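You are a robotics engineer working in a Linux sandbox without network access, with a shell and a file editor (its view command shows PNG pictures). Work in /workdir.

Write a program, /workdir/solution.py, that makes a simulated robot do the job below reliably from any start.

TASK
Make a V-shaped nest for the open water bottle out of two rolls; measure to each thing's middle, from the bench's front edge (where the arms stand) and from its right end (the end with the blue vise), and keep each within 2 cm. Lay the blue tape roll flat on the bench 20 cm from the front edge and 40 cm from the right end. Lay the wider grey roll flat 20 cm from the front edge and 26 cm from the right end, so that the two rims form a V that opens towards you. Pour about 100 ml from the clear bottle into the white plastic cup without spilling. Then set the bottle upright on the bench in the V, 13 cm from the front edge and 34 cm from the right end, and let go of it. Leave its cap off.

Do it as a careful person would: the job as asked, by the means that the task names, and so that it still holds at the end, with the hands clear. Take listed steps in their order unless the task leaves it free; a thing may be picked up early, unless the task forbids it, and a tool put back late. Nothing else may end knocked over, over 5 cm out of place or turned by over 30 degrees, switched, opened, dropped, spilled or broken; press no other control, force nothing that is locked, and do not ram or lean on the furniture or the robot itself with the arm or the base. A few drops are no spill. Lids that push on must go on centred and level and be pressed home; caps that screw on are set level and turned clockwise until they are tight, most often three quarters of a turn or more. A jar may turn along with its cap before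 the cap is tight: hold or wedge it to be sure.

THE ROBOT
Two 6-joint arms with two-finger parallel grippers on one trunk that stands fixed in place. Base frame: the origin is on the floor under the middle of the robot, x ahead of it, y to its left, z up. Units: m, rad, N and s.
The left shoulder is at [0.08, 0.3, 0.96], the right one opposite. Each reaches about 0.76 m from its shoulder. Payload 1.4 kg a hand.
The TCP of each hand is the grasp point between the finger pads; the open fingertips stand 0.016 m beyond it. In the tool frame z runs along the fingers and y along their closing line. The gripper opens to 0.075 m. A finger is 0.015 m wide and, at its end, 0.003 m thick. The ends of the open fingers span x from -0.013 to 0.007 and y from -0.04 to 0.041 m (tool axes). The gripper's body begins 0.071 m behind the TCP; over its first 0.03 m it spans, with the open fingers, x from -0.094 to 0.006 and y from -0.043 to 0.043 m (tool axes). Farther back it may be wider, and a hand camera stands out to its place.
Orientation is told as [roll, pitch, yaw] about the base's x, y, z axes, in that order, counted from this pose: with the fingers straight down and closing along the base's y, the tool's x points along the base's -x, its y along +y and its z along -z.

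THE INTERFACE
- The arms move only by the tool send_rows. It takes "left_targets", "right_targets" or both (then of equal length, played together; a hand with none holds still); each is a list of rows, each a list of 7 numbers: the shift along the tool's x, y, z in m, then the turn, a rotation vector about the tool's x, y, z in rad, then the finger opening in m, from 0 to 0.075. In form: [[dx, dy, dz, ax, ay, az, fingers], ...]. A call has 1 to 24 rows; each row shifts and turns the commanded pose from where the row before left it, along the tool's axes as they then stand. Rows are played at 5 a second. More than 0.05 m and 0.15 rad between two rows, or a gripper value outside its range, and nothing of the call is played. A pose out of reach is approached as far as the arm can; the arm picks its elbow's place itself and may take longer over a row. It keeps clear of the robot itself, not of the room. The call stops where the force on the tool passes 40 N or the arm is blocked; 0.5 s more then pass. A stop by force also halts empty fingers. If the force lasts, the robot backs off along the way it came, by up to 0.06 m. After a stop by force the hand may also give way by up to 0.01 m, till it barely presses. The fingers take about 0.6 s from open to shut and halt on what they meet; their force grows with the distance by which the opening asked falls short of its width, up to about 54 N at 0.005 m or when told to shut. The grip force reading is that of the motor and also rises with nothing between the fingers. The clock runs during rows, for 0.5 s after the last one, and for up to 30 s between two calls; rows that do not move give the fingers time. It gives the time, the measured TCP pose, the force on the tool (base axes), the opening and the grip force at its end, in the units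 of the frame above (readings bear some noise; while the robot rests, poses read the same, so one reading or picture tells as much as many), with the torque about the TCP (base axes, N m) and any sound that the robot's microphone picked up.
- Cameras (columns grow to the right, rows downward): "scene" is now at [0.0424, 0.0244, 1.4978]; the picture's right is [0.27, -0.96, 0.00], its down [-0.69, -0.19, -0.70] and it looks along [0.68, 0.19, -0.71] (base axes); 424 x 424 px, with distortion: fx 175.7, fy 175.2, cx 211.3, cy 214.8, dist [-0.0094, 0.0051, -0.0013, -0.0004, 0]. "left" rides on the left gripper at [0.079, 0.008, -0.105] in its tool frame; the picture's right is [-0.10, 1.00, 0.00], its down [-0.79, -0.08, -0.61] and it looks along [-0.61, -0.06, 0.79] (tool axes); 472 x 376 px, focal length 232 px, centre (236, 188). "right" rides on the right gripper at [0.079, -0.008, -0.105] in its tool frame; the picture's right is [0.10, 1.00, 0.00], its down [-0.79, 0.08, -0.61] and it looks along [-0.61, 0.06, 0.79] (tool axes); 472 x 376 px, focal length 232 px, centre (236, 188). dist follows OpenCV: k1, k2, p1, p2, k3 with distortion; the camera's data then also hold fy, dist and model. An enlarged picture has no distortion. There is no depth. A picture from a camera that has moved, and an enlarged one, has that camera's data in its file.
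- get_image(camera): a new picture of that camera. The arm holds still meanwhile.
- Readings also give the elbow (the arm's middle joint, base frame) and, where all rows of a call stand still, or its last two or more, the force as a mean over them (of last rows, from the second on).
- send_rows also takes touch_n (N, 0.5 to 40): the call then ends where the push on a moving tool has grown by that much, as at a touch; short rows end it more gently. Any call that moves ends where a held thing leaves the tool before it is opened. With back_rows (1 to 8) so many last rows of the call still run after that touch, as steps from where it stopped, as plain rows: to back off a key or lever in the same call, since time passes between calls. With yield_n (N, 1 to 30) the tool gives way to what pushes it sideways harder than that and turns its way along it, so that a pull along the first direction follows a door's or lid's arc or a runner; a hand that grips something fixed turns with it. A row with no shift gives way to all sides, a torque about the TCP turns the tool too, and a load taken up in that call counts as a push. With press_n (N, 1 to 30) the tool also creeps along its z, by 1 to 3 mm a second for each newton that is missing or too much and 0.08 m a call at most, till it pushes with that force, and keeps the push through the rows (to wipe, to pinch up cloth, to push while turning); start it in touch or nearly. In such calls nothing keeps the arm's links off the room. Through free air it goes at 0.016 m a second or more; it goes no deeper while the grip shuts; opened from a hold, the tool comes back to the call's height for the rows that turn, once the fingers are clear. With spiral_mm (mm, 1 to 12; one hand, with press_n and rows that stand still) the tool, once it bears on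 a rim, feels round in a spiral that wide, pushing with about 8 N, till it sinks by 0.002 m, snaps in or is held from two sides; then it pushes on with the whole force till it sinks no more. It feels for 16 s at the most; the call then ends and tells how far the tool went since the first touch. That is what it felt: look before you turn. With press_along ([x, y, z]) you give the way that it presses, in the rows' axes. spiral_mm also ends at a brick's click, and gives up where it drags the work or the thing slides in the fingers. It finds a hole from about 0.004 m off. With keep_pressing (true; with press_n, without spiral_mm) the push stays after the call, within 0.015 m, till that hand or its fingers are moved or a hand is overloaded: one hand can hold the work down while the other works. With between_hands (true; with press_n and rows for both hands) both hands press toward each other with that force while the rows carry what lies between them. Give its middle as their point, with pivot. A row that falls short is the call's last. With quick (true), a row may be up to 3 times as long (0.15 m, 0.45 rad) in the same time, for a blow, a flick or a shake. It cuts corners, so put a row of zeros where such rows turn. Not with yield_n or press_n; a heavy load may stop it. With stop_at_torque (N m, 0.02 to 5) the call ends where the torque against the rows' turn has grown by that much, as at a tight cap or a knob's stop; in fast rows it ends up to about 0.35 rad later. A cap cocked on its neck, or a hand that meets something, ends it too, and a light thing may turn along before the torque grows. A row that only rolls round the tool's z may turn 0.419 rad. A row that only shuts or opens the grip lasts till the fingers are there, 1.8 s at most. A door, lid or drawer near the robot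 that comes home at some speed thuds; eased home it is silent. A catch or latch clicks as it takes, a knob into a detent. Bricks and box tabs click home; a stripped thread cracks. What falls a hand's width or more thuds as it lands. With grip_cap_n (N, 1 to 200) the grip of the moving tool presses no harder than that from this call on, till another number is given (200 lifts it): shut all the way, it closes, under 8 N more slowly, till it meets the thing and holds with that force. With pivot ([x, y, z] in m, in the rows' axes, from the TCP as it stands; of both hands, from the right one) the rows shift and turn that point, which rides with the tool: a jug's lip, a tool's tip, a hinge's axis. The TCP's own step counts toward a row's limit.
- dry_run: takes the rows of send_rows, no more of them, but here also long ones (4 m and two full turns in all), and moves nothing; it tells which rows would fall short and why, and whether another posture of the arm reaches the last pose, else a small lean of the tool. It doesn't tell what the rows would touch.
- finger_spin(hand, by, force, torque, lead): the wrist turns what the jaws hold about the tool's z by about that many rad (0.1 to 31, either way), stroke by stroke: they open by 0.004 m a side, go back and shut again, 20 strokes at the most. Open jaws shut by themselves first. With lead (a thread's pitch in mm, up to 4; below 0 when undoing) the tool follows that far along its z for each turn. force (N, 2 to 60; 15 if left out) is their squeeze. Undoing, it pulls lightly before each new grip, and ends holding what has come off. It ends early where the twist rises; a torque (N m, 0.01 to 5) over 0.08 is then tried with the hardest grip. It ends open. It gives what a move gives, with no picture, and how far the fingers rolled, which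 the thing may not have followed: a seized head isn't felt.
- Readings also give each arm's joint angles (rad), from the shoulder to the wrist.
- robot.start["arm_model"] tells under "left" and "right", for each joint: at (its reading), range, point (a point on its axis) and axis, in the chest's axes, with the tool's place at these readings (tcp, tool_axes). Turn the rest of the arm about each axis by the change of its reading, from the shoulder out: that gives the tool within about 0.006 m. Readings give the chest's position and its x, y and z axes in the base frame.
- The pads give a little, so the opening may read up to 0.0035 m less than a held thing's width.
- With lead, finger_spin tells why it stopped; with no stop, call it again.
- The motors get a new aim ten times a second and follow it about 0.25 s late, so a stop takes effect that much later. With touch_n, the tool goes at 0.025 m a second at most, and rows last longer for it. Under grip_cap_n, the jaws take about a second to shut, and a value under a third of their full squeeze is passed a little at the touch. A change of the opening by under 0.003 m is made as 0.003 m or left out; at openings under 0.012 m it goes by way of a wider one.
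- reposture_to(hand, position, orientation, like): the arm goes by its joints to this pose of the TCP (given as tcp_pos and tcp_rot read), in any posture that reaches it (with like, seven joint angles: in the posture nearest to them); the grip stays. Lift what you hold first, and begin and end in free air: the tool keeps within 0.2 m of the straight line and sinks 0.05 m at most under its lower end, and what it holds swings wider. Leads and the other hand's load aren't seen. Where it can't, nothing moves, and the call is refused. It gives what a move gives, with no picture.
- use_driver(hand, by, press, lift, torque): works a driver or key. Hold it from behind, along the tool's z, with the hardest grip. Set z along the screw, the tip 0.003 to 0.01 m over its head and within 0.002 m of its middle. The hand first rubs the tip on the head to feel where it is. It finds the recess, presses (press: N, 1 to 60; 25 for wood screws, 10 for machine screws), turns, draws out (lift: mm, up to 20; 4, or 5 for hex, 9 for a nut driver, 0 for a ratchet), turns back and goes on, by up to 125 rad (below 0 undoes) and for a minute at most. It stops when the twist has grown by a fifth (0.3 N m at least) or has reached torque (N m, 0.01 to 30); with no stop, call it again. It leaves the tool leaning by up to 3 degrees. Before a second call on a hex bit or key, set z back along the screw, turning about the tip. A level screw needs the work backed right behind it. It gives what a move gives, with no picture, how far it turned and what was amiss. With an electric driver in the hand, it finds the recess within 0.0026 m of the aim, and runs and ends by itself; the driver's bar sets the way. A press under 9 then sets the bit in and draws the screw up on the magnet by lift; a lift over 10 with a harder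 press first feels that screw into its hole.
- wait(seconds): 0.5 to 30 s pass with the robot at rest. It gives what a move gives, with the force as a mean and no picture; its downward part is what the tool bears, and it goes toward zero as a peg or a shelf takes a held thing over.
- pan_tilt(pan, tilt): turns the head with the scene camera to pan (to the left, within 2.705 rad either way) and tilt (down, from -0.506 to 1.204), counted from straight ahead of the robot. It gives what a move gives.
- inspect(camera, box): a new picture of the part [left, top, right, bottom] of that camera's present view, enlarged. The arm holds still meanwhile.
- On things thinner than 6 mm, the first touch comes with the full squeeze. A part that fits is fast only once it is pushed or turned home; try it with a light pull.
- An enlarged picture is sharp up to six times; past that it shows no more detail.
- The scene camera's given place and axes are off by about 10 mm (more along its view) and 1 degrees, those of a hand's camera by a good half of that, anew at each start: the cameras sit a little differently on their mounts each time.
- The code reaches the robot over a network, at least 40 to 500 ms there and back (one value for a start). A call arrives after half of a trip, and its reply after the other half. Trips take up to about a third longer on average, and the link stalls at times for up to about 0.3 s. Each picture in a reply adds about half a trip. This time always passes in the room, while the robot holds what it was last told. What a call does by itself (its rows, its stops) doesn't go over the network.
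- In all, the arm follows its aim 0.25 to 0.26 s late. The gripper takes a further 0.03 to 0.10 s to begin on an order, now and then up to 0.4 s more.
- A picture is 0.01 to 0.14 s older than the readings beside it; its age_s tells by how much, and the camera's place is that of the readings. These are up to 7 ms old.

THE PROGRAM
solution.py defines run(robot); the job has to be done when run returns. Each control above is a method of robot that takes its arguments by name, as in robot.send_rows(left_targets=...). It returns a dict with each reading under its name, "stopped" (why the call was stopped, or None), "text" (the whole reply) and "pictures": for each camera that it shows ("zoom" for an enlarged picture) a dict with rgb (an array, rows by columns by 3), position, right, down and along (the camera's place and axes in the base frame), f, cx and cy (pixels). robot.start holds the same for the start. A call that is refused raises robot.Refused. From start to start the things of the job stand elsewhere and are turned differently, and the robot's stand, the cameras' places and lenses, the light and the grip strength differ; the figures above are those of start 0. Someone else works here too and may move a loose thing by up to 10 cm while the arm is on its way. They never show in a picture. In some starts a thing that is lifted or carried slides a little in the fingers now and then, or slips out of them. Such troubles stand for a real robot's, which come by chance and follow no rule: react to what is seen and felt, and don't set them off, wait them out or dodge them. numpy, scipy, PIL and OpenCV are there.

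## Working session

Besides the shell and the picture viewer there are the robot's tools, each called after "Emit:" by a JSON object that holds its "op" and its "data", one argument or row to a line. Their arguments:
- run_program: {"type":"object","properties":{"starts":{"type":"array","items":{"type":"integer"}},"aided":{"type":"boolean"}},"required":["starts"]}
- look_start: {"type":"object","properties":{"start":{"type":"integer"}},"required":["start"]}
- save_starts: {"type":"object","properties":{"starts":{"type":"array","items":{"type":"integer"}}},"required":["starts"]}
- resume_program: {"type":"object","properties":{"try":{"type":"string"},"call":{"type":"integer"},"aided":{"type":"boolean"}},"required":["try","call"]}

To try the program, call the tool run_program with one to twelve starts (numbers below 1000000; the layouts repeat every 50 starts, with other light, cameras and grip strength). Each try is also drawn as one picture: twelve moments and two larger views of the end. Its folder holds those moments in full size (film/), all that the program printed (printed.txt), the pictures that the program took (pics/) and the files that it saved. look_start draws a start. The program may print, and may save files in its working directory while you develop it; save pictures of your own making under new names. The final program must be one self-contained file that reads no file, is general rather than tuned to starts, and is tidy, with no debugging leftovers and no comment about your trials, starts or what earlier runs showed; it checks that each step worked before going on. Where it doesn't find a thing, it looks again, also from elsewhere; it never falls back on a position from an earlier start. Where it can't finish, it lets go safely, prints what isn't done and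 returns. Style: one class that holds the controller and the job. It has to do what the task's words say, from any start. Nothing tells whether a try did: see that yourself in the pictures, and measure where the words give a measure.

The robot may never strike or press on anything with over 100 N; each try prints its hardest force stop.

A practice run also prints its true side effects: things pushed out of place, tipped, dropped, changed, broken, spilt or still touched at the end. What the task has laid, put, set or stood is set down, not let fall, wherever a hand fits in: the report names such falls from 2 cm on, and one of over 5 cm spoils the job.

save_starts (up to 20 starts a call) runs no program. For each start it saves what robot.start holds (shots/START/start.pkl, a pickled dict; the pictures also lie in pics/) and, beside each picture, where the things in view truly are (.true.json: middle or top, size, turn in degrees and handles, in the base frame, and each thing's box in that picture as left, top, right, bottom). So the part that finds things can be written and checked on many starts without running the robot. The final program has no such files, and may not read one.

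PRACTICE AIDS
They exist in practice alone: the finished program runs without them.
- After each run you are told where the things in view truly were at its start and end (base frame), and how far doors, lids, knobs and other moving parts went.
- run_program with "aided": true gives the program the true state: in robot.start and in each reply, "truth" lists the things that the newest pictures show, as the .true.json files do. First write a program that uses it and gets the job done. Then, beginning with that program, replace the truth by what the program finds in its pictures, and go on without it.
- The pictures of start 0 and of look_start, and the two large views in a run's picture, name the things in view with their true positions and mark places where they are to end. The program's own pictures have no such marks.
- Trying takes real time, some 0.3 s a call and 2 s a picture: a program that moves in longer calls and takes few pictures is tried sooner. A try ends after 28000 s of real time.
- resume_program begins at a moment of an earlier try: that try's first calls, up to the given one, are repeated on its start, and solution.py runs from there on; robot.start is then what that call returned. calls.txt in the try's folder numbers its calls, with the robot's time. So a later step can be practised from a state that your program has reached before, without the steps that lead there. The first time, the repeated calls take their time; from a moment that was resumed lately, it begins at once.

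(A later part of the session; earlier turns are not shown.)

```bash
cd /workdir; cat src/d_plan.py
```

```text
    # ------------------------------------------------------------------ planning

    def measures(self, places):
        """The distances of base-frame places from the front edge and from the right end."""
        return (places - self.bench[:2]) @ self.about(EZ, self.bench[2])[:2, :2]

    def gaps(self, middles, radii, but=()):
        """How far the nearest of some balls is from the clutter and the things on the bench."""
        places, rise = middles[..., :2], middles[..., 2] - BENCH_Z
        aside = self.lookup(self.clutter, self.measures(places)[..., ::-1] / MAP_STEP)
        gap = np.hypot(aside, np.maximum(rise - CLUTTER_HEIGHT, 0))
        for name, place in self.place.items():
            if name not in but:
                aside = np.linalg.norm(places - place, axis=-1) - RADIUS[name]
                apart = np.hypot(np.maximum(aside, 0), np.maximum(rise - HEIGHT[name], 0))
                gap = np.minimum(gap, apart - 0.008 * (name == "bottle"))
        return (gap - radii).min(-1)

    def elbow_room(self, name, places, but=()):
        """How far a thing that stood at these places would be from all else, and from the edges."""
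        measures = self.measures(places)
        room = np.minimum(self.lookup(self.clutter, measures[..., ::-1] / MAP_STEP) + 0.01,
                          measures.min(-1) + RADIUS[name] / 2)
        for other, place in self.place.items():
            if other != name and other not in but:
                room = np.minimum(room, np.linalg.norm(places - place, axis=-1) - RADIUS[other])
        return room - RADIUS[name]

    @staticmethod
    def ease(joints):
        """How far a posture is from the joints' ends, from a straight arm and from a folded one."""
        return (np.minimum(joints - JOINT_MIN, JOINT_MAX - joints) - JOINT_MARGIN).min(-1)

    def airspace(self, hand, joints, others):
        """How far an empty hand is from the bench, all on it, the trunk and the other arm's postures."""
        middles, radii = self.arm_balls(hand, joints, OPEN)
        theirs, their_radii = self.arm_balls(OTHER[hand], np.atleast_2d(others), OPEN)
        nearest = cKDTree(theirs.reshape(-1, 3)).query(middles, distance_upper_bound=0.25)[0]
        trunk = np.linalg.norm(middles[..., :2], axis=-1) - 0.17
        fixed = np.minimum(np.minimum(nearest - their_radii.max(), trunk), middles[..., 2] - BENCH_Z)
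        return np.minimum(self.gaps(middles, radii), (fixed - radii).min(-1))

    def postures(self, hand, count):
        """The survey's postures, followed by random ones."""
        drawn = self.random.uniform([-0.5, -0.8, 0.5, -0.3, -1.3, -1.95],
                                    [1.1, 1.0, 2.3, 1.45, 1.3, 1.95], (count, 6))
        return np.vstack([SURVEY, drawn]) * ([-1, 1, 1, 1, -1, -1] if hand == "left" else 1)

    def route(self, hand, goal):
        """A posture by way of which an empty hand gets to the goal through free air."""
        start, other = self.aim[hand], [self.aim[OTHER[hand]], self.command[OTHER[hand]]]
        middle = (start + goal) / 2
        vias = np.vstack([middle, self.postures(hand, 100), *[
            centre + self.random.normal(0, 0.25, (60, 6)) for centre in (start, middle, goal)]])
        vias = vias[self.ease(vias) > -0.1]
        paths = np.concatenate([np.linspace(start, vias, 12, axis=1), np.linspace(vias, goal, 12, axis=1)], 1)
        tcp = self.forward(hand, paths)[0]
        from_ends = [np.linalg.norm(tcp - tcp[:, end, None], axis=2) for end in (0, -1)]
        room = self.airspace(hand, paths, other)
        wanted = np.minimum(np.minimum(room[:, :1] + from_ends[0] / 5, room[:, -1:] + from_ends[1] / 5), 0.04)
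        lack = (wanted - room).max(1)
        if lack.min() > 0.02:
            raise RuntimeError("there is no free way for the %s hand" % hand)
        return vias[(np.linalg.norm(np.diff(paths, axis=1), axis=2).sum(1) + 300 * lack).argmin()]

    def station(self, hand, points, name, busy, grip, steep):
        """A posture whose camera sees the points past the other arm, which will pass the `busy`
        postures and end in the last one. `steep` is the sine that the line of sight should have."""
        joints = np.vstack([self.aim[hand], self.postures(hand, 30000)])
        liking = np.ones(len(joints))
        liking[:1 + len(SURVEY)] = [1.3] + [1.4] * len(SURVEY)
        eyes, axes = self.camera_at(hand, joints, self.fault[hand])
        rays = points.mean(0) - eyes
        distance = np.linalg.norm(rays, axis=1)
        right, down, along = np.einsum("ni,nij->jn", rays, axes)
        liking *= np.clip(1 - (steep + rays[:, 2] / distance) / 0.2, 0, 1) ** 2
        keep = np.flatnonzero((np.abs(right) < 0.75 * along) & (np.abs(down / along + 0.33) < 0.27)
                              & (along > 0) & (liking > 0) & (distance > 0.22))
        keep = keep[self.airspace(hand, joints[keep], busy) > 0.04]
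        middles, radii = self.arm_balls(grip.hand, busy[-1], HOLDS[grip.name].opening)
        if name != grip.name:
            middles, radii = map(np.concatenate, zip((middles, radii), self.bottle_balls(grip, busy[-1])))
        landmarks = self.landmarks[np.unique(self.looks[1])]
        scores = []
        for index in keep:
            sight = eyes[index] - points
            share = np.clip(((middles[:, None] - points) * sight).sum(2) / (sight ** 2).sum(1), 0, 1)
            apart = np.linalg.norm(points + share[..., None] * sight - middles[:, None], axis=2)
            seen = (apart > radii[:, None]).all(0) & self.unhidden(eyes[index], points, (name, grip.name))
            local = self.rays_to(landmarks, eyes[index]) @ axes[index]
            marks = (np.abs(local[:, :2] + [0, 0.2] * local[:, 2:]) < [1.0, 0.6] * local[:, 2:]).all(1).mean()
            scores.append(liking[index] * seen.mean() ** 2 * min(0.1 + marks, 0.4) / (distance[index] + 0.1))
        if not np.any(scores):
            raise RuntimeError("the %s camera gets no view of the %s" % (hand, name))
        note("station", hand, keep[np.argmax(scores)], max(scores), distance[keep[np.argmax(scores)]])
        return joints[keep[np.argmax(scores)]]

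    @staticmethod
    def grip_offset(name, pitch, side):
        """Where the TCP is from the middle of a thing's foot: ahead, to the left and up."""
        hold, sin, cos = HOLDS[name], np.sin(pitch), np.cos(pitch)
        if name == "bottle":  # as low as the camera under the hand allows
            return np.array([0.0, 0.0, max(0.075, 0.04 + 0.082 * sin - 0.11 * cos)])
        depth = min(hold.depth, (hold.chord - 0.02 * cos) * cos / sin)
        return np.array([depth * sin / cos / 2 - 0.003 * cos - 0.016 * sin, side * hold.wall,
                         HEIGHT[name] - depth + 0.016 * cos + 0.007 * sin])

    def grips(self, name):
        """The ways to hold a thing, each with a cost."""
        hold = HOLDS[name]
        sides = (1, -1) if hold.wall else (0,)
        for hand, turn, side in product(HANDS, np.radians(range(-60, 61, 12)), sides):
            for rank, pitch in enumerate(np.radians(hold.pitches)):
                kinds = ((name, hand), (name, hand, side, rank), (name, hand, side, turn))
                mishaps = sum(self.mishaps[kind] for kind in kinds)
                cost = 0.1 * rank + 0.03 * rank ** 2 + 0.8 * abs(turn) + 0.15 * mishaps
                yield SimpleNamespace(name=name, hand=hand, turn=turn, pitch=pitch, origin=self.place[name],
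                                      offset=self.grip_offset(name, pitch, side), kinds=kinds, cost=cost,
                                      lean=-side * CUP_FLARE * (name == "cup"))

    def holding(self, grip, places, lift=0.0, back=0.0, tilt=0.0):
        """The postures that hold a thing at these places, or stand back from that.

        The tool swings with the arm, save with the cup, which must not be turned. A tilt turns it
        about the level line through the TCP that points ahead."""
        places, lift, back = np.asarray(places), np.asarray(lift)[..., None], np.asarray(back)[..., None]
        level = self.about(EZ, self.heading(grip, places))
        tcp = self.raised(places) + level @ grip.offset + lift * EZ - back * level[..., 0]
        axes = level @ self.about(EX, tilt + grip.lean) @ self.attitude(0.0, grip.pitch)
        return self.joints_for(grip.hand, tcp, axes)

    @staticmethod
    def heading(grip, places):
        """The direction in which the fingers point, seen from above."""
        x, y = np.moveaxis((grip.origin if grip.name == "cup" else places) - BASE[grip.hand][:2], -1, 0)
        return np.arctan2(y, x) + grip.turn

    def way_in(self, grip, place, stages=np.linspace(0, 3, 7)):
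        """The postures from the stand-off, at stage 0, to the hold, at stage 3."""
        back, lift = (np.interp(stages, range(4), part) for part in np.transpose(HOLDS[grip.name].way))
        return self.holding(grip, place, lift, back)

    def bottle_balls(self, grip, joints):
        """Balls that fill out the bottle in the hand."""
        tcp, axes = self.pose_at(grip.hand, joints)
        heights, radii = BOTTLE_BALLS.T
        local = (np.outer(heights, EZ) - grip.offset) @ self.attitude(0.0, grip.pitch)
        return tcp[..., None, :] + local @ np.swapaxes(axes, -1, -2), radii

    def strain(self, grip, joints, opening, but):
        """A cost for postures: it grows near things and near the joints' ends, and is infinite there."""
        room = self.gaps(*self.arm_balls(grip.hand, joints, opening), (grip.name, *but))
        ease = self.ease(joints)
        cost = 2 * np.exp((ROOM - room) / 0.008) + np.exp(-ease / 0.1)
        return np.where((room < ROOM) | (ease < 0), np.inf, cost)

    def carry_way(self, grip, start, goal, but=()):
        """Places that lead a held thing round the others, just above the bench, and their cost."""
        if np.linalg.norm(goal - start) < 0.02:
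            return np.array([start, goal]), 0.0
        corner = goal - 0.01 * np.floor(self.measures(goal) / 0.01)
        places = (corner + 0.01 * np.stack(np.indices((42, 92)), -1)).reshape(-1, 2)
        first, last = (np.linalg.norm(places - end, axis=1).argmin() for end in (start, goal))
        room = self.elbow_room(grip.name, places, but)
        from_ends = np.minimum(*(np.linalg.norm(places - end, axis=1) for end in (start, goal)))
        free = np.flatnonzero(room > np.minimum(from_ends / 2 - 0.008, ROOM))
        cost = np.full(len(places), np.inf)
        cost[free] = 1 + 8 * np.exp(-room[free] / 0.01) + self.strain(
            grip, self.holding(grip, places[free], LIFT), HOLDS[grip.name].width, but)
        free = np.flatnonzero(np.isfinite(cost))
        one, two = free[cKDTree(places[free]).query_pairs(0.023, output_type="ndarray").T]
        lengths = np.linalg.norm(places[one] - places[two], axis=1) * (cost[one] + cost[two]) / 2
        graph = sparse.csr_matrix((lengths, (one, two)), (len(places),) * 2)
        totals, before = csgraph.dijkstra(graph, False, last, True)
        if np.isinf(totals[first]):
            return None, np.inf
        way = [start]
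        node = before[first]
        while node >= 0:
            way.append(places[node])
            node = before[node]
        return np.array(way), totals[first]

    def plan_carry(self, name, goal, but=()):
        """The best grip and way to bring a thing to the goal, if the things in `but` were gone."""
        start, grips, plans = self.place[name], [], []
        if self.elbow_room(name, goal, but) < -0.002:
            return None
        for grip in self.grips(name):
            joints = self.way_in(grip, np.array([[start], [goal]]))
            if self.ease(joints).min() > 0:
                grip.cost += self.strain(grip, joints, HOLDS[name].opening, but).max()
                grips.append(grip)
        for grip in sorted(grips, key=lambda grip: grip.cost)[:12]:
            if np.isfinite(grip.cost) and len(plans) < 3:
                way, cost = self.carry_way(grip, start, goal, but)
                if way is not None:
                    passes = np.vstack([self.way_in(grip, start), self.holding(grip, way, LIFT),
                                        self.way_in(grip, goal)])
                    plans.append(SimpleNamespace(grip=grip, way=way, passes=passes, cost=grip.cost + cost,
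                                                 side=0, finishes=True))
        return min(plans, key=lambda plan: plan.cost, default=None)

    def plan_pour(self, but=()):
        """The best grip and way to bring the bottle beside the cup and tilt it there."""
        start, options, plans = self.place["bottle"], [], []
        for grip in self.grips("bottle"):
            way_in = self.way_in(grip, start)
            if self.ease(way_in).min() > 0:
                grip.cost += self.strain(grip, way_in, OPEN, but).max()
                for side in (1, -1):
                    joints = self.pouring(grip, side, np.radians(np.linspace(0, MOST_TILT, 18)))
                    room = min(self.gaps(*self.bottle_balls(grip, joints), ("bottle", *but)).min(),
                               self.elbow_room("bottle", self.pour_place(grip, side), but))
                    middles, radii = self.arm_balls(grip.hand, joints, HOLDS["bottle"].width)
                    if min(room, (middles[..., 2] - radii).min() - BENCH_Z) > ROOM:
                        cost = self.strain(grip, joints, HOLDS["bottle"].width, but).max()
                        options.append((grip.cost + cost + (side != SIDE[grip.hand]), grip, side, joints))
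        for cost, grip, side, joints in sorted(options, key=lambda option: option[0])[:16]:
            way, length = self.carry_way(grip, start, self.pour_place(grip, side), but)
            if np.isfinite(cost + length):
                passes = np.vstack([self.way_in(grip, start), self.holding(grip, way, LIFT), joints])
                plans.append(SimpleNamespace(grip=grip, way=way, passes=passes, side=side, cost=cost + length,
                                             finishes=self.way_to_nest(grip, way[-1]) is not None))
                if plans[-1].finishes:
                    return plans[-1]
        return plans[0] if plans else None

    def way_to_nest(self, grip, start):
        """The way by which the bottle gets into the V without a change of grip, if there is one."""
        if np.isfinite(self.strain(grip, self.way_in(grip, self.final["bottle"]), OPEN, ()).max()):
            return self.carry_way(grip, start, self.final["bottle"])[0]
        return None

    def pour_place(self, grip, side):
        """Where the bottle is held to pour: square to the hand's heading, left of the cup for side 1."""
        place, beside = self.place["cup"], [-0.01, side * (HEIGHT["bottle"] - grip.offset[2] + 0.015)]
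        for _ in range(5):
            place = self.place["cup"] + self.about(EZ, self.heading(grip, place))[:2, :2] @ beside
        return place

    def pouring(self, grip, side, tilts):
        """The postures that raise the bottle and tilt it towards the cup."""
        lift = np.interp(tilts, (0.0, 0.4), (LIFT, POUR_HEIGHT - grip.offset[2]))
        return self.holding(grip, self.pour_place(grip, side), lift, tilt=side * tilts)

    def parkings(self, name, plan):
        """Plans that take a thing out of the way of another plan and off the final places."""
        grip, here = plan.grip, self.place[name]
        places = self.on_bench(np.stack(np.indices((17, 45)), -1).reshape(-1, 2) * 0.02 + 0.05)
        middles, radii = self.arm_balls(grip.hand, plan.passes, HOLDS[grip.name].opening)
        low = middles[..., 2] - radii < BENCH_Z + HEIGHT[name] + 0.03
        discs = np.vstack([np.c_[middles[low, :2], np.broadcast_to(radii, low.shape)[low]],
                           np.c_[plan.way, np.full(len(plan.way), RADIUS[grip.name])],
                           [[*self.final[other], RADIUS[other]] for other in THINGS]])
        room = (np.linalg.norm(places[:, None] - discs[:, :2], axis=2) - discs[:, 2]).min(1) - RADIUS[name]
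        room = np.minimum(room, self.elbow_room(name, places) + 0.01)
        cost = np.linalg.norm(places - here, axis=1) + 0.15 * np.exp(-(room - 0.025) / 0.02)
        cost[(room < 0.02) | (np.linalg.norm(places - here, axis=1) < 0.02)] = np.inf
        for _ in range(12):
            best = cost.argmin()
            parking = np.isfinite(cost[best]) and self.plan_carry(name, places[best])
            if parking:
                parking.finishes = False
                yield parking
            cost[np.linalg.norm(places - places[best], axis=1) < (0.09 if parking else 0.05)] = np.inf

    def arrange(self, fixed):
        """Share out the leeway: the final places, with the `fixed` things left where they are.

        Gives the places and the least slack that they leave to any limit or between two things.
        """
        anchors = np.array([self.cup_home if name == "cup" else self.goal(name) for name in THINGS])
        limits = np.array([self.cup_leeway if name == "cup" else TOLERANCE for name in THINGS])
        radii, reach, now = (np.array([table[name] for name in THINGS])
                             for table in (RADIUS, REACH, self.place))
        loose = np.array([name not in fixed for name in THINGS])
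        one, two = np.triu_indices(len(THINGS), 1)
        counts = np.concatenate([np.ones_like(loose), loose[one] | loose[two]])

        def laid_out(shares):
            return np.where(loose[:, None], anchors + limits[:, None] * shares.reshape(-1, 2), now)

        def slack(places):
            apart = np.linalg.norm(places[one] - places[two], axis=1) - radii[one] - radii[two]
            return np.concatenate([limits - np.linalg.norm(places - anchors, axis=1), apart])[counts]

        def cost(shares):
            places = laid_out(shares)
            beyond = np.linalg.norm(np.abs(places) - BASE["left"][:2], axis=1) - reach
            return (np.logaddexp.reduce(np.append(-slack(places) / 0.0015, -5.0)) + 0.5 * shares @ shares
                    + (np.maximum(beyond[loose], 0) ** 2).sum() / 0.002 ** 2)

        tries = [minimize(cost, np.outer(0.8 * (limits > TOLERANCE), way).ravel(), tol=1e-3)
                 for way in ((1, 0), (0, 1), (-1, 0), (0, -1))]
        places = laid_out(min(tries, key=lambda result: result.fun).x)
        return dict(zip(THINGS, places)), slack(places).min()

    def goal(self, name):
        """The place that the task names for a thing."""
        return self.on_bench(np.add(GOALS[name], [LIPPING, 0]))
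```

```bash
cd /workdir; cat src/e_job.py
```

```text
    # ------------------------------------------------------------------ looking

    def survey(self):
        """Look at the bench with both hands; find the arms' faults, the bench and the things."""
        for height, pitch in ((0.93, 0.25), (1.12, 0.6)):
            self.play({hand: self.line(hand, [0.27, BASE[hand][1], height], self.attitude(0.0, pitch), 0.03)
                       for hand in HANDS}, rest=0)
        views = []
        for index in range(len(SURVEY)):
            self.opening = dict.fromkeys(HANDS, OPEN if index < 3 else 0.0)
            self.play({hand: self.swing(hand, self.postures(hand, 0)[index], 0.04) for hand in HANDS}, rest=2)
            views += [self.photograph(hand) for hand in HANDS]
        tips = {hand: self.fingertips(views[first:6:2]) for first, hand in enumerate(HANDS)}
        sightings = self.track(views)
        self.adjust(views, sightings, {}, [(max(0.7, 20 * 0.55 ** turn), 0) for turn in range(10)], tips)
        self.find_bench(views)
        found = self.find(views[2:])
        misses = self.adjust(views, sightings, dict.fromkeys(found, 0.05),
                             [(0.7, reach) for reach in (6, 5, 4, 3, 3, 2, 2)], tips)
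        self.keep_fixed_landmarks(misses)
        self.map_clutter(views)
        self.surveyed = dict(self.fault)
        if len(found) < len(THINGS):
            self.look_again()
            self.map_clutter(views)
        self.cup_home = self.place["cup"]

    def find(self, views, doubt=0.0):
        """Search the whole work area, thing by thing; gives the names of those that are found."""
        known, self.place = self.place, {}
        for name, least in LEAST_FIT.items():
            place = self.search(name, views, self.on_bench((0.2, 0.47)), (0.19, 0.46), 0.007)[0]
            place, score = self.search(name, views, place, 0.012, 0.002)
            note("find", name, len(views), score, self.measures(place) - [LIPPING, 0])
            if score > least + doubt:
                self.place[name] = place
        found, self.place = list(self.place), {**known, **self.place}
        return found

    def located_view(self, hand, blur=1.0):
        """A picture whose camera's pose has been fitted to the landmarks and the bench's edges."""
        view = self.photograph(hand, blur)
        self.adjust([view], self.sightings_in([view]), {}, [(slack, 0) for slack in (6, 3, 1.5, 0.7)])
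        return view

    def look_again(self):
        """Find all things anew, from more and more postures."""
        views, self.fault = [], dict(self.surveyed)
        for indices in ((1, 2, 3), (0, 5), (6, 4)):
            for index, hand in product(indices, HANDS):
                posture = self.postures(hand, 0)[index]
                if self.airspace(hand, posture, self.aim[OTHER[hand]]) > 0.02:
                    self.opening[hand] = 0.0
                    with suppress(RuntimeError):
                        self.travel(hand, posture)
                    views.append(self.located_view(hand))
            found = self.find(views)
            self.adjust(views, self.sightings_in(views), dict.fromkeys(found, 0.01),
                        [(0.7, reach) for reach in (4, 3, 2, 2)])
            if len(found) == len(THINGS):
                note("places", {name: self.measures(place) - [LIPPING, 0] for name, place in self.place.items()})
                return
        raise LookupError("not found: " + ", ".join(name for name in THINGS if name not in found))

    def shows(self, view, name):
        """Whether enough of a thing should show in a view to go by."""
        seen = self.agreement(view, *self.outline(name, self.place[name], view.eye, 24), (name,))[1]
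        return seen.mean() > 0.35

    def confirm(self, view, name, reach):
        """Where a view shows a thing, which must be within `reach` of where it is expected."""
        place, score = self.search(name, [view], self.place[name], reach, 0.002)
        rival = 0.0 if name == self.holds() else self.search(name, [view], self.place[name], 0.12, 0.004)[1]
        note("confirm", view.hand, name, score, rival, place - self.place[name])
        if score < 0.2 or score < min(rival - 0.15, 0.6):
            raise RuntimeError("the %s is not where it was" % name)
        return place

    def check_places(self, view):
        """Check that the things which show, but for the held one, are in their places; gives them."""
        names = [name for name in THINGS if name != self.holds() and self.shows(view, name)]
        for name in names:
            self.confirm(view, name, 0.014)
        return names

    def watch(self):
        """A picture from the hand that watches, checked for things that have moved."""
        view = self.photograph(OTHER[self.grip.hand])
        view.leeway = 0.0
        self.check_places(view)
        return view

    def measure(self, view, name):
        """Fit a thing's place to an enlarged picture from the hand that watches; gives the picture."""
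        view.close_ups[name] = self.close_up(view, name)
        self.adjust([view], self.sightings_in([]), {name: 0.01}, [(0.7, reach) for reach in (3, 2, 1.5, 1)])
        note("watch", {name: self.measures(self.place[name]) - [LIPPING, 0]})
        return view.close_ups[name]

    def sight(self, grip, reach):
        """Tell from the hand's own camera just where the hand is against the thing before it."""
        view = self.located_view(grip.hand, 2.5)
        before = self.place[grip.name]  # DEV
        self.place[grip.name] = self.confirm(view, grip.name, reach)
        self.adjust([view], self.sightings_in([view]), {grip.name: 0.004},
                    [(0.7, pixels) for pixels in (9, 6, 4, 3, 2)])
        note("sight", grip.name, self.place[grip.name] - before,
             self.pose_at(grip.hand, view.joints + view.play)[0] - self.pose_at(grip.hand, view.joints)[0])
        self.fault[grip.hand] = self.fault[grip.hand] + np.pad(view.play, (0, 9))

    # ------------------------------------------------------------------ handling

    def holds(self):
        """The name of the thing that a hand has shut on, if any."""
        return self.grip.name if self.grip and not self.opening[self.grip.hand] else None

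    def post_watcher(self, grip, name, points, busy, steep=0.6):
        """Bring the other hand to where its camera sees the points, and find just where that is."""
        hand = OTHER[grip.hand]
        self.opening[hand], self.fault[hand] = 0.0, self.surveyed[hand]
        busy = np.vstack([self.aim[grip.hand], busy])
        commanded = busy + HOLDS[grip.name].weight * self.sag(grip.hand, busy)
        self.travel(hand, self.station(hand, points, name, np.vstack([commanded, busy]), grip, steep))
        view = self.located_view(hand)
        view.leeway = 2 * PLAY_SPREAD
        self.adjust([view], self.sightings_in([view]), dict.fromkeys(self.check_places(view), 0.0007),
                    [(0.7, reach) for reach in (6, 5, 4, 3, 2, 1.5, 1)])
        note("post", view.eye - self.camera_at(hand, view.joints, self.fault[hand])[0])
        self.fault[hand] = self.fault[hand] + np.pad(view.play, (0, 9))

    def watch_over(self, grip, place, busy):
        """Post the other hand to see the thing as it is set down at a place."""
        points = self.outline(grip.name, place, BASE[OTHER[grip.hand]] + EZ, 16)[0]
        self.post_watcher(grip, grip.name, points, np.vstack([busy, self.holding(grip, place)]))

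    def pick_up(self, grip):
        """Go in stage by stage, with a look at each; shut the jaws and lift."""
        hand, name, hold, place = grip.hand, grip.name, HOLDS[grip.name], self.place[grip.name]
        self.opening[hand] = hold.opening
        self.travel(hand, self.way_in(grip, place, 0))
        self.settle(hand, 0.003)
        self.grip = grip
        self.watch()
        for stage in range(3):
            self.sight(grip, 0.006 if stage else 0.014)
            path = self.way_in(grip, self.place[name], stage + np.linspace(0, 1, 7)[1:])
            self.creep(hand, path, 3 if stage else 6)
            self.settle(hand, *((0.002, 5) if stage < 2 else (0.004, 2)))
        note("arrived", self.lag(hand))
        if np.linalg.norm(self.lag(hand)) > 0.008:
            raise RuntimeError("something is in the fingers' way at the %s" % name)
        self.robot.get_image(camera=hand)  # DEV
        # The place is known better than the arm's pose, so what the sights found is the arm's fault.
        self.fault[hand] = self.fault[hand] + np.pad(place - self.place[name], (12, 1))
        self.place[name] = place
        self.set_jaws(hand, 0.0, grip_cap_n=hold.force)
        self.check_grip()
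        self.robot.get_image(camera=hand)  # DEV
        grip.offset[2] += self.lag(hand)[2]
        self.play({hand: self.holding(grip, place, np.linspace(0, LIFT, 5))}, hold.weight)
        self.settle(hand, 0.004, 3)
        self.check_grip()
        self.robot.get_image(camera=hand)  # DEV

    def check_grip(self):
        """Check that the jaws stand as wide as they should, and that the hand goes where it is sent."""
        hand, name = self.grip.hand, self.grip.name
        note("width", self.reading[hand + "_gripper_width"], self.lag(hand))
        if abs(self.reading[hand + "_gripper_width"] - HOLDS[name].width) > HOLDS[name].give:
            raise RuntimeError("the %s is not in the grip" % name)
        if np.linalg.norm(self.lag(hand)) > 0.018:
            raise RuntimeError("the %s has slid in the grip or is caught" % name)

    def carry(self, way, short=0.0):
        """Carry the held thing along the way, up to `short` before its end; gives where it is then."""
        run = np.cumsum(np.linalg.norm(np.diff(way, axis=0, prepend=way[:1]), axis=1))
        length = max(run[-1] - short, 0.0)
        left = np.linspace(1, 0, int(length / 0.009) + 3)[1:] ** 1.3
        places = np.transpose([np.interp(length * (1 - left), run, part) for part in way.T])
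        for leg in np.array_split(places, len(places) // 10 + 1):
            self.watch()
            self.creep(self.grip.hand, self.holding(self.grip, leg, LIFT))
            self.place[self.grip.name] = leg[-1]
            self.check_grip()
        self.robot.get_image(camera=self.grip.hand)  # DEV
        return places[-1]

    def touch_down(self):
        """Go straight down till the bench bears the held thing.

        The joints' friction can feel like the bench, so the higher the hand still is above where
        it took the thing, the harder it pushes before it believes in a touch.
        """
        grip, height = self.grip, np.inf
        tcp, axes = self.pose_at(grip.hand, self.aim[grip.hand])
        for depth in np.arange(1, 7) * 0.003:
            bottom = self.raised(tcp[:2], grip.offset[2] - depth)
            self.play({grip.hand: self.line(grip.hand, bottom, axes, 0.0015)}, 0.0)
            push = self.lag(grip.hand)[2]
            earlier, height = height, push - depth
            if earlier - height < 0.001 and push > min(0.003 + 2 * max(height, 0.0), 0.014):
                break
        grip.offset[2] += height
        note("touch", depth, self.lag(grip.hand))

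    def lower(self, spot):
        """Stand the held thing on the bench."""
        grip = self.grip
        self.play({grip.hand: self.holding(grip, spot, [0.012, 0.009])})
        self.settle(grip.hand, 0.0015, 4)
        self.play({grip.hand: self.holding(grip, spot, [0.006, 0.003, 0.001, 0.0])}, rest=0)
        self.touch_down()

    def put_down(self, way, within):
        """Carry the held thing to the end of the way, set it down till it is right, and let go."""
        grip, name, goal = self.grip, self.grip.name, way[-1]
        spot = self.carry(way, max(0.0, 0.008 - self.elbow_room(name, goal)))
        again = np.linalg.norm(goal - way[0]) < 0.02
        misjudged = self.misjudged.get((name, grip.hand), 0.0) if again else 0.0
        for tries_left in reversed(range(5)):
            self.lower(spot)
            view = self.watch()
            self.place[name] = self.confirm(view, name, 0.024)
            self.measure(view, name)
            miss, lag = goal - self.place[name] + misjudged, self.lag(grip.hand)[:2]
            note("miss", miss, lag, within)
            if np.linalg.norm(miss) < within or not tries_left:
                break
            self.play({grip.hand: self.holding(grip, spot, [0.0, 0.005, 0.01])}, HOLDS[name].weight)
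            spot, self.place[name] = spot + miss + 0.3 * lag, goal
        self.let_go()

    def let_go(self):
        """Stop pressing, open the jaws and draw the hand out by its way in."""
        hand, hold = self.grip.hand, HOLDS[self.grip.name]
        self.take_over(hand)
        self.play({hand: self.aim[hand]})
        self.set_jaws(hand, hold.opening)
        tcp, axes = self.pose_at(hand, self.aim[hand])
        ahead = np.cross(axes[:, 1], EZ)
        for (back, lift), stride in zip(hold.way[1::-1], (2, 8)):
            self.creep(hand, self.line(hand, tcp - back * ahead + lift * EZ, axes, 0.009), stride)
        self.grip = None

    def break_off(self):
        """After trouble: set down what is still held, and take the hand away."""
        if self.holds():
            width = self.reading[self.grip.hand + "_gripper_width"]
            if width > max(HOLDS[self.grip.name].width - 0.01, 0.002):
                with suppress(RuntimeError):
                    self.touch_down()
            self.halt(self.grip.hand)
        for _ in range(3):
            if self.grip:
                with suppress(RuntimeError):
                    self.let_go()
        self.grip = None

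    def clear_off(self, hand):
        """Take a hand up and out of the other's way."""
        self.travel(hand, self.postures(hand, 0)[0])

    def move(self, plan, within):
        """Take a thing to the end of the plan's way, and leave it `within` so much of that."""
        grip = plan.grip
        note("MOVE", grip.name, grip.hand, np.degrees([grip.turn, grip.pitch]), grip.offset[1], self.measures(plan.way[[0, -1]]).ravel() - [LIPPING, 0, LIPPING, 0], plan.cost)
        self.watch_over(grip, plan.way[-1], plan.passes)
        self.pick_up(grip)
        self.put_down(plan.way, within)

    # ------------------------------------------------------------------ the job

    def share_out(self):
        """Settle the final places; gives the things that may stay, and the slack there is."""
        self.final, slack = self.arrange(())
        if slack < -0.001:
            self.cup_leeway += 0.02
            return self.share_out()
        stay = []
        for name in THINGS if self.poured > ENOUGH_ML else THINGS[:3]:
            final, left = self.arrange([*stay, name])
            if name == "cup" and "tape" not in stay:
                needed = min(0.006, slack - 0.001)
            else:
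                needed = min(0.001 if name in self.done else 0.004, slack / 3)
            needed -= 0.0005 * max(self.set_downs[name] - 2, 0)
            if left > needed:
                self.final = final
                stay.append(name)
        self.done = stay
        return stay, slack

    def with_way_made(self, planner, blockers):
        """The plan itself, and then plans that take something out of its way."""
        for count in range(len(blockers) + 1):
            for but in combinations(blockers, count):
                plan = planner(but)
                if plan and not but:
                    yield plan
                for blocker in but if plan else ():
                    yield from islice(self.parkings(blocker, plan), 4)

    def with_cup_placed(self, planner, *arguments):
        """What a planner would give if the cup stood in its final place."""
        now, self.place["cup"] = self.place["cup"], self.final["cup"]
        plan = planner(*arguments)
        self.place["cup"] = now
        return plan

    def options(self, stay):
        """Plans for the task's next step, or that make way for it; the likeliest come first."""
        def bring(name):
            blockers = [other for other in ("bottle", "cup", "grey")
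                        if other != name and (other == "cup" or other not in stay)]
            if name not in stay:
                yield from self.with_way_made(partial(self.plan_carry, name, self.final[name]), blockers)

        if "tape" not in stay:
            lay_tape = partial(self.plan_carry, "tape", self.final["tape"], ("bottle",))
            if not lay_tape() and self.with_cup_placed(lay_tape):
                yield from islice(bring("cup"), 4)
            yield from bring("tape")
        elif "grey" not in stay:
            yield from bring("grey")
        elif self.poured > ENOUGH_ML:
            yield from bring("bottle")
        else:
            if getattr(self.with_cup_placed(self.plan_pour), "finishes", False):
                yield from islice(bring("cup"), 4)
            yield from filter(None, [self.plan_pour()])
        yield from bring("cup")

    def rehearse(self, stay, plan):
        """The cost of a plan and of the rest of the job after it, worked out in the mind."""
        before, stay, cost = (dict(self.place), self.poured), set(stay), 0.0
        for _ in range(8):
            name = plan.grip.name
            self.place[name] = self.final[name] if plan.finishes else plan.way[-1]
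            self.poured = POUR_ML if plan.side else self.poured
            stay = stay | {name} if plan.finishes else stay - {name}
            cost += MOVE_COST + plan.cost
            plan = next(self.options(stay), None)
            if not plan:
                break
        self.place, self.poured = before
        return cost + 100 * (len(THINGS) - len(stay))

    def next_plan(self, stay):
        """The first option if it is plain sailing, else the one that makes the job easiest."""
        options = self.options(stay)
        first = next(options, None)
        if not first or first.finishes and first.cost < MOVE_COST:
            return first
        return min([first, *islice(options, 6)], key=partial(self.rehearse, stay))
```

```bash
cd /workdir; cat src/f_pour.py; cat dev/lg.py; cat dev/t49.py; cat dev/t38.py
```

```text
    # ------------------------------------------------------------------ pouring

    def inner_wall(self, view):
        """The colour of the cup's far wall from its floor up, as greenish blue against red."""
        cup = self.place["cup"]
        close = self.measure(view, "cup")
        found, self.place["cup"] = self.place["cup"], cup
        if np.linalg.norm(found - cup) > 0.01:
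            raise RuntimeError("the cup has moved")
        angles = np.arctan2(*(found - view.eye[:2])[::-1]) + np.linspace(-0.5, 0.5, 41)
        heights = LEVELS[:, None, None]
        wall = np.c_[np.cos(angles), np.sin(angles), 0 * angles] * (CUP_INSIDE + CUP_FLARE * heights)
        pixels = np.float32(self.project(close, self.raised(found) + wall + heights * EZ))
        return np.log(cv2.remap(close.image, pixels, None, cv2.INTER_LINEAR) + 10) @ [-1, 0.5, 0.5]

    def gauge(self, view, before):
        """The millilitres in the cup, by the line up to which its wall has changed colour."""
        change = np.median(self.inner_wall(view) - before, axis=1)
        step = -12.5 * ndimage.gaussian_filter1d(change, 5, order=1)
        level = LEVELS[step.argmax()]
        note("level", np.array([level]), step.max())
        if step.max() < 0.022:
            return self.poured
        return 1e6 * np.pi * (CUP_INSIDE + CUP_FLARE * (level + CUP_FLOOR) / 2) ** 2 * (level - CUP_FLOOR)

    def tilt_to(self, plan, tilt, pace=2.5):
        """Bring the bottle to a tilt, in degrees."""
        grip = plan.grip
        upright = self.pose_at(grip.hand, self.aim[grip.hand])[1] @ self.attitude(0.0, grip.pitch)[2]
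        now = np.degrees(np.arccos(min(upright[2], 1.0)))
        tilts = np.linspace(now, tilt, int(abs(tilt - now) / pace) + 2)[1:]
        self.creep(grip.hand, self.pouring(grip, plan.side, np.radians(tilts)), 6)

    def let_run(self, view, before):
        """Wait till the water in the cup has stopped rising, or is enough."""
        for _ in range(6):
            self.reading = self.robot.wait(seconds=1.5)
            earlier, self.poured = self.poured, self.gauge(view, before)
            if abs(self.poured - earlier) < 2 or self.poured > POUR_ML:
                break

    def fill_cup(self, plan):
        """Tilt the bottle step by step while the other hand watches the water rise in the cup."""
        hand, tilt = plan.grip.hand, FIRST_TILT
        self.watch()
        try:
            self.tilt_to(plan, tilt)
            self.settle(hand, 0.002)
            view = self.watch()
            before = self.inner_wall(view)
            self.robot.get_image(camera=hand)  # DEV
            while self.poured < POUR_ML - 6 and tilt < MOST_TILT + 4:
                if self.poured:
                    tilt += np.clip((POUR_ML - self.poured) / 40, 0.3, 1.2)
                else:
                    tilt += np.interp(tilt, (62, 76), (4.0, 1.5))
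                self.tilt_to(plan, tilt)
                self.correct(hand)
                self.check_grip()
                self.let_run(view, before)
                note("tilt", tilt, np.degrees(self.joints(hand) - self.aim[hand]).round(1).tolist(), self.poured, self.lag(hand))
        finally:
            self.load[hand] = self.load[hand] or HOLDS["bottle"].weight
            self.tilt_to(plan, 0.0, 4.0)
        self.poured = np.mean([self.gauge(view, before) for _ in range(3)])
        note("poured", self.poured)
        if self.poured < ENOUGH_ML and tilt > MOST_TILT:
            raise LookupError("the cup does not fill")

    def pour(self, plan):
        """Pour, and take the bottle on into the V if the grip allows it."""
        grip = plan.grip
        note("POUR", grip.hand, np.degrees([grip.turn, grip.pitch]), plan.side, plan.finishes)
        around = np.arange(12) * np.pi / 6
        level = self.raised(self.place["cup"] + 0.036 * np.c_[np.cos(around), np.sin(around)], 0.03)
        self.post_watcher(grip, "cup", level, plan.passes, 0.83)
        self.pick_up(grip)
        self.carry(plan.way)
        self.fill_cup(plan)
        self.share_out()
        way = self.way_to_nest(grip, plan.way[-1])
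        if way is None:
            way = plan.way[-1:]
        self.watch_over(grip, way[-1], self.holding(grip, way, LIFT))
        self.put_down(way, 0.005)

    # ------------------------------------------------------------------ the whole

    def step(self, plan, slack):
        """Carry out a plan, or let go after trouble. Then look at how things stand."""
        grip, went_well = plan.grip, False
        try:
            if self.airspace(grip.hand, self.aim[grip.hand], self.aim[OTHER[grip.hand]]) < 0.02:
                self.clear_off(grip.hand)
            if plan.side:
                self.pour(plan)
            else:
                self.move(plan, np.clip(slack / 2, 0.001, 0.005) if plan.finishes else 0.008)
            self.set_downs[grip.name] += plan.finishes
            judged, went_well = dict(self.place), True
        except RuntimeError as trouble:
            print("Starting over with the %s: %s." % (grip.name, trouble))
            note("TROUBLE", trouble)
            self.mishaps.update(grip.kinds)
            judged = {name: place for name, place in self.place.items() if name != self.holds()}
            self.break_off()
            self.find([self.located_view(hand) for hand in HANDS], 0.15)
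        self.look_again()
        shift = {name: self.place[name] - place for name, place in judged.items()}
        if went_well and np.linalg.norm(shift[grip.name]) < 0.008:
            self.misjudged[grip.name, grip.hand] = -shift[grip.name]
        if np.linalg.norm(shift.get("cup", 0.0)) > 0.025:  # someone else has moved it
            self.cup_home = self.cup_home + shift["cup"]

    def report(self):
        """Print where the things stand, and what is not done."""
        print("Poured about %.0f ml." % self.poured)
        misses = {name: np.linalg.norm(self.place[name] - self.goal(name))
                  for name in GOALS if name in self.place}
        for name, miss in misses.items():
            print("The %s is %.0f mm from its mark." % (name, 1000 * miss))
        undone = ["placing the " + name for name in GOALS if misses.get(name, np.inf) > TOLERANCE]
        if self.poured <= ENOUGH_ML:
            undone.append("pouring")
        if self.cup_home is not None and np.linalg.norm(self.place["cup"] - self.cup_home) > CUP_LEEWAY:
            undone.append("leaving the cup near its place")
        print("Not done: %s." % ", ".join(undone) if undone else "The job is done.")

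    def work(self):
        """Do the job step by step, and tell how it ended."""
        try:
            self.survey()
            note("places", {name: self.measures(place) - [LIPPING, 0] for name, place in self.place.items()})
            for _ in range(MOST_STEPS):
                stay, slack = self.share_out()
                if len(stay) == len(THINGS):
                    break
                plan = self.next_plan(stay)
                if not plan:
                    raise LookupError("no way was found to go on")
                self.step(plan, slack)
        except (RuntimeError, LookupError, ValueError, cv2.error, self.robot.Refused) as trouble:
            print("Giving up: %s." % trouble)
            import traceback; print(''.join(traceback.format_exc().splitlines(True)[-7:]))  # DEV
            with suppress(self.robot.Refused):
                self.break_off()
        self.report()
from off import *
import sys
NAMES={"painter's tape roll":'tape','edge banding roll':'grey','water bottle':'bottle','empty mixing cup':'cup'}
class Run:
    def __init__(s,run):
        s.dir=run if '/' in run else glob.glob('/workdir/runs/%s_start%s'%tuple(run.split(':')))[0]
        s.log,s.notes=pickle.load(open(s.dir+'/log.pkl','rb')); s.states,d=pickle.load(open(s.dir+'/state.pkl','rb'))
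        s.j=S.NestJob.__new__(S.NestJob); s.j.__dict__=d; s.start=s.log[0][2]
    def at(s,i):
        s.j.__dict__.update({k:v for k,v in pickle.loads(pickle.dumps(s.states[i])).items()}); s.j.reading=[a for n,k,a in s.log[:i+1] if 'left_tcp_pos' in a][-1]; s.j.robot=s; s.i=i; return s.j
    def get_image(s,camera): return s.log[s.i][2]
    def inspect(s,camera,box): s.i+=1; return s.log[s.i][2]
    def view(s,i):
        j=s.at(i); S.note=lambda *a:None; v=j.located_view(s.log[i][1]['camera']); v.rgb=s.log[i][2]['pictures'][v.hand]['rgb']; return j,v
    def truth(s,i): return {NAMES[t['name']]:t for t in (s.log[i][2].get('truth') or []) if t['name'] in NAMES}
    def pic(s,i): return np.ascontiguousarray(list(s.log[i][2]['pictures'].values())[0]['rgb'][::-1,::-1])
    def show(s,a,b):
        for i in range(a,min(b+1,len(s.log))):
            n,k,r=s.log[i]; j=s.at(i)
            if n in('send_rows','wait'):
                hs=[h for h in S.HANDS if h+'_targets' in k] or ([j.grip.hand] if j.grip else [])
                for h in hs:
                    p,A=j.pose_at(h,j.joints(h)); pa,Aa=j.pose_at(h,j.aim[h])
                    print(i,'%.1f'%r['clock'],h[0],len(k.get(h+'_targets',[])),'tcp',(np.append(j.measures(p[:2])-[.004,0],p[2]-.86)*1e3).round().astype(int),'err',((p-pa)*1e3).round(1),np.degrees(j.joints(h)-j.aim[h]).round(1),'w %.4f'%r[h+'_gripper_width'],'F',r[h+'_force'],r['stopped'] or '',r.get('sound') or '')
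            else: print(i,n,k.get('camera'),{n:(t['centre'],t['tilt']) for n,t in s.truth(i).items()})
if __name__=='__main__': Run(sys.argv[1]).show(int(sys.argv[2]),int(sys.argv[3]))
# pours: true mouth against the cup's middle, and the gauge's course
from lg import *
import glob
np.set_printoptions(precision=0,suppress=True,linewidth=170)
for d in sorted(glob.glob('runs/%s_start*'%sys.argv[1])):
    R=Run(d); seq=[]; m=None
    for l in open(d+'/notes.txt'):
        w=l.split(); i=int(w[0])
        if w[1]=='tilt':
            ml=float(w[-2]); T=R.truth(i)
            if ml>0 or not seq: 
                if ml>0: seq.append('%s:%.0f'%(w[2],ml))
            if ml>0 and 'bottle' in T and 'cup' in T:
                j=R.at(i); h=j.grip.hand; p,A=j.pose_at(h,j.joints(h)); up=A@j.attitude(0.0,j.grip.pitch)[2]
                c=np.array(T['bottle']['centre']); mouth=c+.1065*up; e=mouth-T['cup']['centre']; u=up[:2]/np.linalg.norm(up[:2])
                m='along %+.0f across %+.0f over rim %.0f tilt %d slide %+.0f'%(e[:2]@u*1e3,np.cross(np.append(u,0),e)[2]*1e3,(e[2]-.0425)*1e3,T['bottle']['tilt'],((c-p)@up-(.1065-j.grip.offset[2]))*1e3)
        if w[1]=='poured': print(d[-3:],' '.join(seq),'=',w[2],'|',m); seq=[]
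from lg import *
# the bottle in chosen pictures, resampled so that rows are heights on its axis (0.5 mm a pixel)
ims=[]
for a in sys.argv[1:]:
    r,s,I=a.split(':'); R=Run(r+':'+s)
    for i in map(int,I.split(',')):
        while R.log[i][0]!='get_image': i+=1
        j,v=R.view(i); j.place=R.at(min(i+14,len(R.log)-1)).place; p=j.search('bottle',[v],j.place['bottle'],.012,.002)[0]
        d=v.eye[:2]-p; d/=np.linalg.norm(d); h=np.arange(.22,0,-.0004); ang=np.linspace(-1.5,1.5,150)
        a0=np.arctan2(d[1],d[0]); P=np.stack(np.broadcast_arrays(p[0]+.031*np.cos(a0+ang),p[1]+.031*np.sin(a0+ang),.86+h[:,None]),-1)
        im=cv2.remap(v.rgb,np.float32(j.project(v,P)),None,cv2.INTER_CUBIC)
        for z in range(0,220,10): y=int((.22-z/1e3)/.0004); cv2.line(im,(0,y),(6,y),(255,0,0)); z%20 or cv2.putText(im,str(z),(8,y+4),0,.35,(255,0,0))
        cv2.putText(im,'%s:%d'%(s,i),(40,14),0,.45,(255,255,0)); ims.append(im)
cv2.imwrite('/tmp/a.png',np.hstack(ims)[...,::-1])
```

```bash
cd /workdir; export PYTHONPATH=dev:$PYTHONPATH OMP_NUM_THREADS=1 OPENBLAS_NUM_THREADS=1; python dev/t49.py 024; echo; grep -E "POUR|tilt|level|poured" runs/024_start426/notes.txt | cut -c1-160
```

```text
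404 75.11:27 76.31:48 77.51:65 78.39:77 78.96:87 79.29:102 = 103.4 | along -9 across -11 over rim 70 tilt 79 slide +4
406 79.77:53 80.95:73 81.62:94 81.92:93 82.22:101 = 103.4 | along -10 across -9 over rim 68 tilt 83 slide +6
407 78.27:38 79.47:51 80.67:80 81.16:87 81.5:95 = 96.02 | along -10 across -8 over rim 68 tilt 82 slide +9
410 78.27:28 79.47:36 80.67:61 81.65:81 82.11:87 82.45:91 82.75:102 = 106.5 | along -20 across -7 over rim 69 tilt 82 slide +2
415 78.27:27 79.47:53 80.65:59 81.68:79 82.2:89 82.5:96 = 99.51 | along -17 across -8 over rim 71 tilt 81 slide +3
416 79.77:5 80.97:55 82.1:79 82.62:102 = 106.5 | along -8 across -9 over rim 68 tilt 84 slide +15
423 84.27:53 85.45:85 85.84:86 86.2:89 86.5:89 86.8:103 = 104.4 | along -14 across -8 over rim 58 tilt 87 slide +4
426 60:154 = 153.7 | along -22 across -11 over rim 106 tilt 61 slide +9
429 82.77:62 83.72:63 84.65:106 = 106.2 | along -12 across -9 over rim 65 tilt 85 slide +11
434 81.27:33 82.47:52 83.67:94 83.97:96 = 96.37 | along -14 across -9 over rim 68 tilt 84 slide +2
435 82.77:53 83.95:66 84.8:95 = 97.07 | along -29 across -11 over rim 73 tilt 84 slide -8

288 POUR left [0.0,80.0] 1 True
332 level [41.3] 0.02682
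332 tilt 60 [-0.1, 0.1, 0.2, -0.6, 0.2, 0.0] 153.7 [-0.5,-0.1,-0.1]
336 level [58.5] 0.005481
337 level [58.5] 0.00396
338 level [58.3] 0.004821
338 poured 153.7
```

```bash
cd /workdir; grep -E "MOVE|POUR|TROUBLE|places|tilt|poured" runs/024_start435/notes.txt | cut -c1-200; ls runs/024_start435 | head -20
```

```text
23 places bottle=[39.3,425.7] tape=[199.0,622.2] grey=[158.6,98.3] cup=[212.3,491.3]
23 MOVE bottle left [0.0,80.0] 0 [39.3,425.7,46.0,230.0] 0.4005
80 places bottle=[50.4,229.5] tape=[199.8,622.4] grey=[159.7,97.9] cup=[212.9,491.2]
80 MOVE tape left [-24.0,42.0] -0.045 [199.8,622.4,202.7,388.9] 1.143
157 places bottle=[50.4,229.5] tape=[204.0,391.3] grey=[159.5,98.3] cup=[213.5,490.4]
157 MOVE bottle left [0.0,80.0] 0 [50.4,229.5,46.0,290.0] 0.085
164 TROUBLE the bottle is not where it was
185 places bottle=[50.5,229.6] tape=[204.1,391.5] grey=[159.7,98.3] cup=[213.2,490.5]
185 MOVE grey right [36.0,40.0] -0.048 [159.7,98.3,201.7,253.3] 2.364
244 places bottle=[50.4,229.6] tape=[203.9,391.2] grey=[202.5,253.0] cup=[213.0,490.5]
244 POUR left [-12.0,80.0] 1 True
301 tilt 60 [0.1, -0.1, 0.0, 0.1, -0.1, -0.4] 0 [-0.1,0.9,0.4]
304 tilt 64 [-0.1, -0.1, 0.0, -0.1, 0.1, -0.1] 0 [-0.3,-0.9,0.9]
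307 tilt 67.64 [-0.0, 0.2, 0.2, -0.5, 0.2, -0.1] 0 [-0.3,0.4,-1.2]
310 tilt 70.64 [0.1, -0.0, -0.1, 0.2, -0.3, -0.2] 0 [0.3,0.2,-0.2]
313 tilt 73.09 [0.0, 0.1, -0.1, 0.1, 0.1, 0.1] 0 [0.4,0.3,-0.2]
316 tilt 75.11 [0.1, -0.0, -0.0, 0.1, -0.1, 0.1] 0 [0.1,0.2,0.1]
319 tilt 76.77 [-0.1, 0.1, 0.0, -0.1, 0.4, -0.3] 0 [-0.3,-0.4,-1.0]
322 tilt 78.27 [-0.1, -0.1, 0.1, 0.0, 0.2, -0.0] 0 [-0.5,-0.0,-0.4]
325 tilt 79.77 [-0.1, -0.1, -0.0, 0.3, 0.2, -0.0] 0 [-0.2,-0.6,0.1]
328 tilt 81.27 [-0.1, 0.3, -0.1, -0.5, 0.2, 0.2] 0 [0.5,-0.5,0.7]
339 tilt 82.77 [0.0, -0.0, 0.2, -0.4, 0.0, 0.3] 52.71 [-0.6,0.5,0.3]
346 tilt 83.95 [0.0, -0.2, 0.1, 0.1, -0.2, 0.2] 65.97 [-0.4,-0.1,0.8]
355 tilt 84.8 [0.1, -0.3, 0.1, -1.0, -0.3, 0.1] 94.97 [-0.2,-0.2,6.0]
362 poured 97.07
415 places bottle=[127.5,328.7] tape=[203.6,391.2] grey=[202.3,252.9] cup=[213.0,490.6]
calls.txt
film
film.png
log.pkl
notes.txt
pics
printed.txt
solution.py
state.pkl
```

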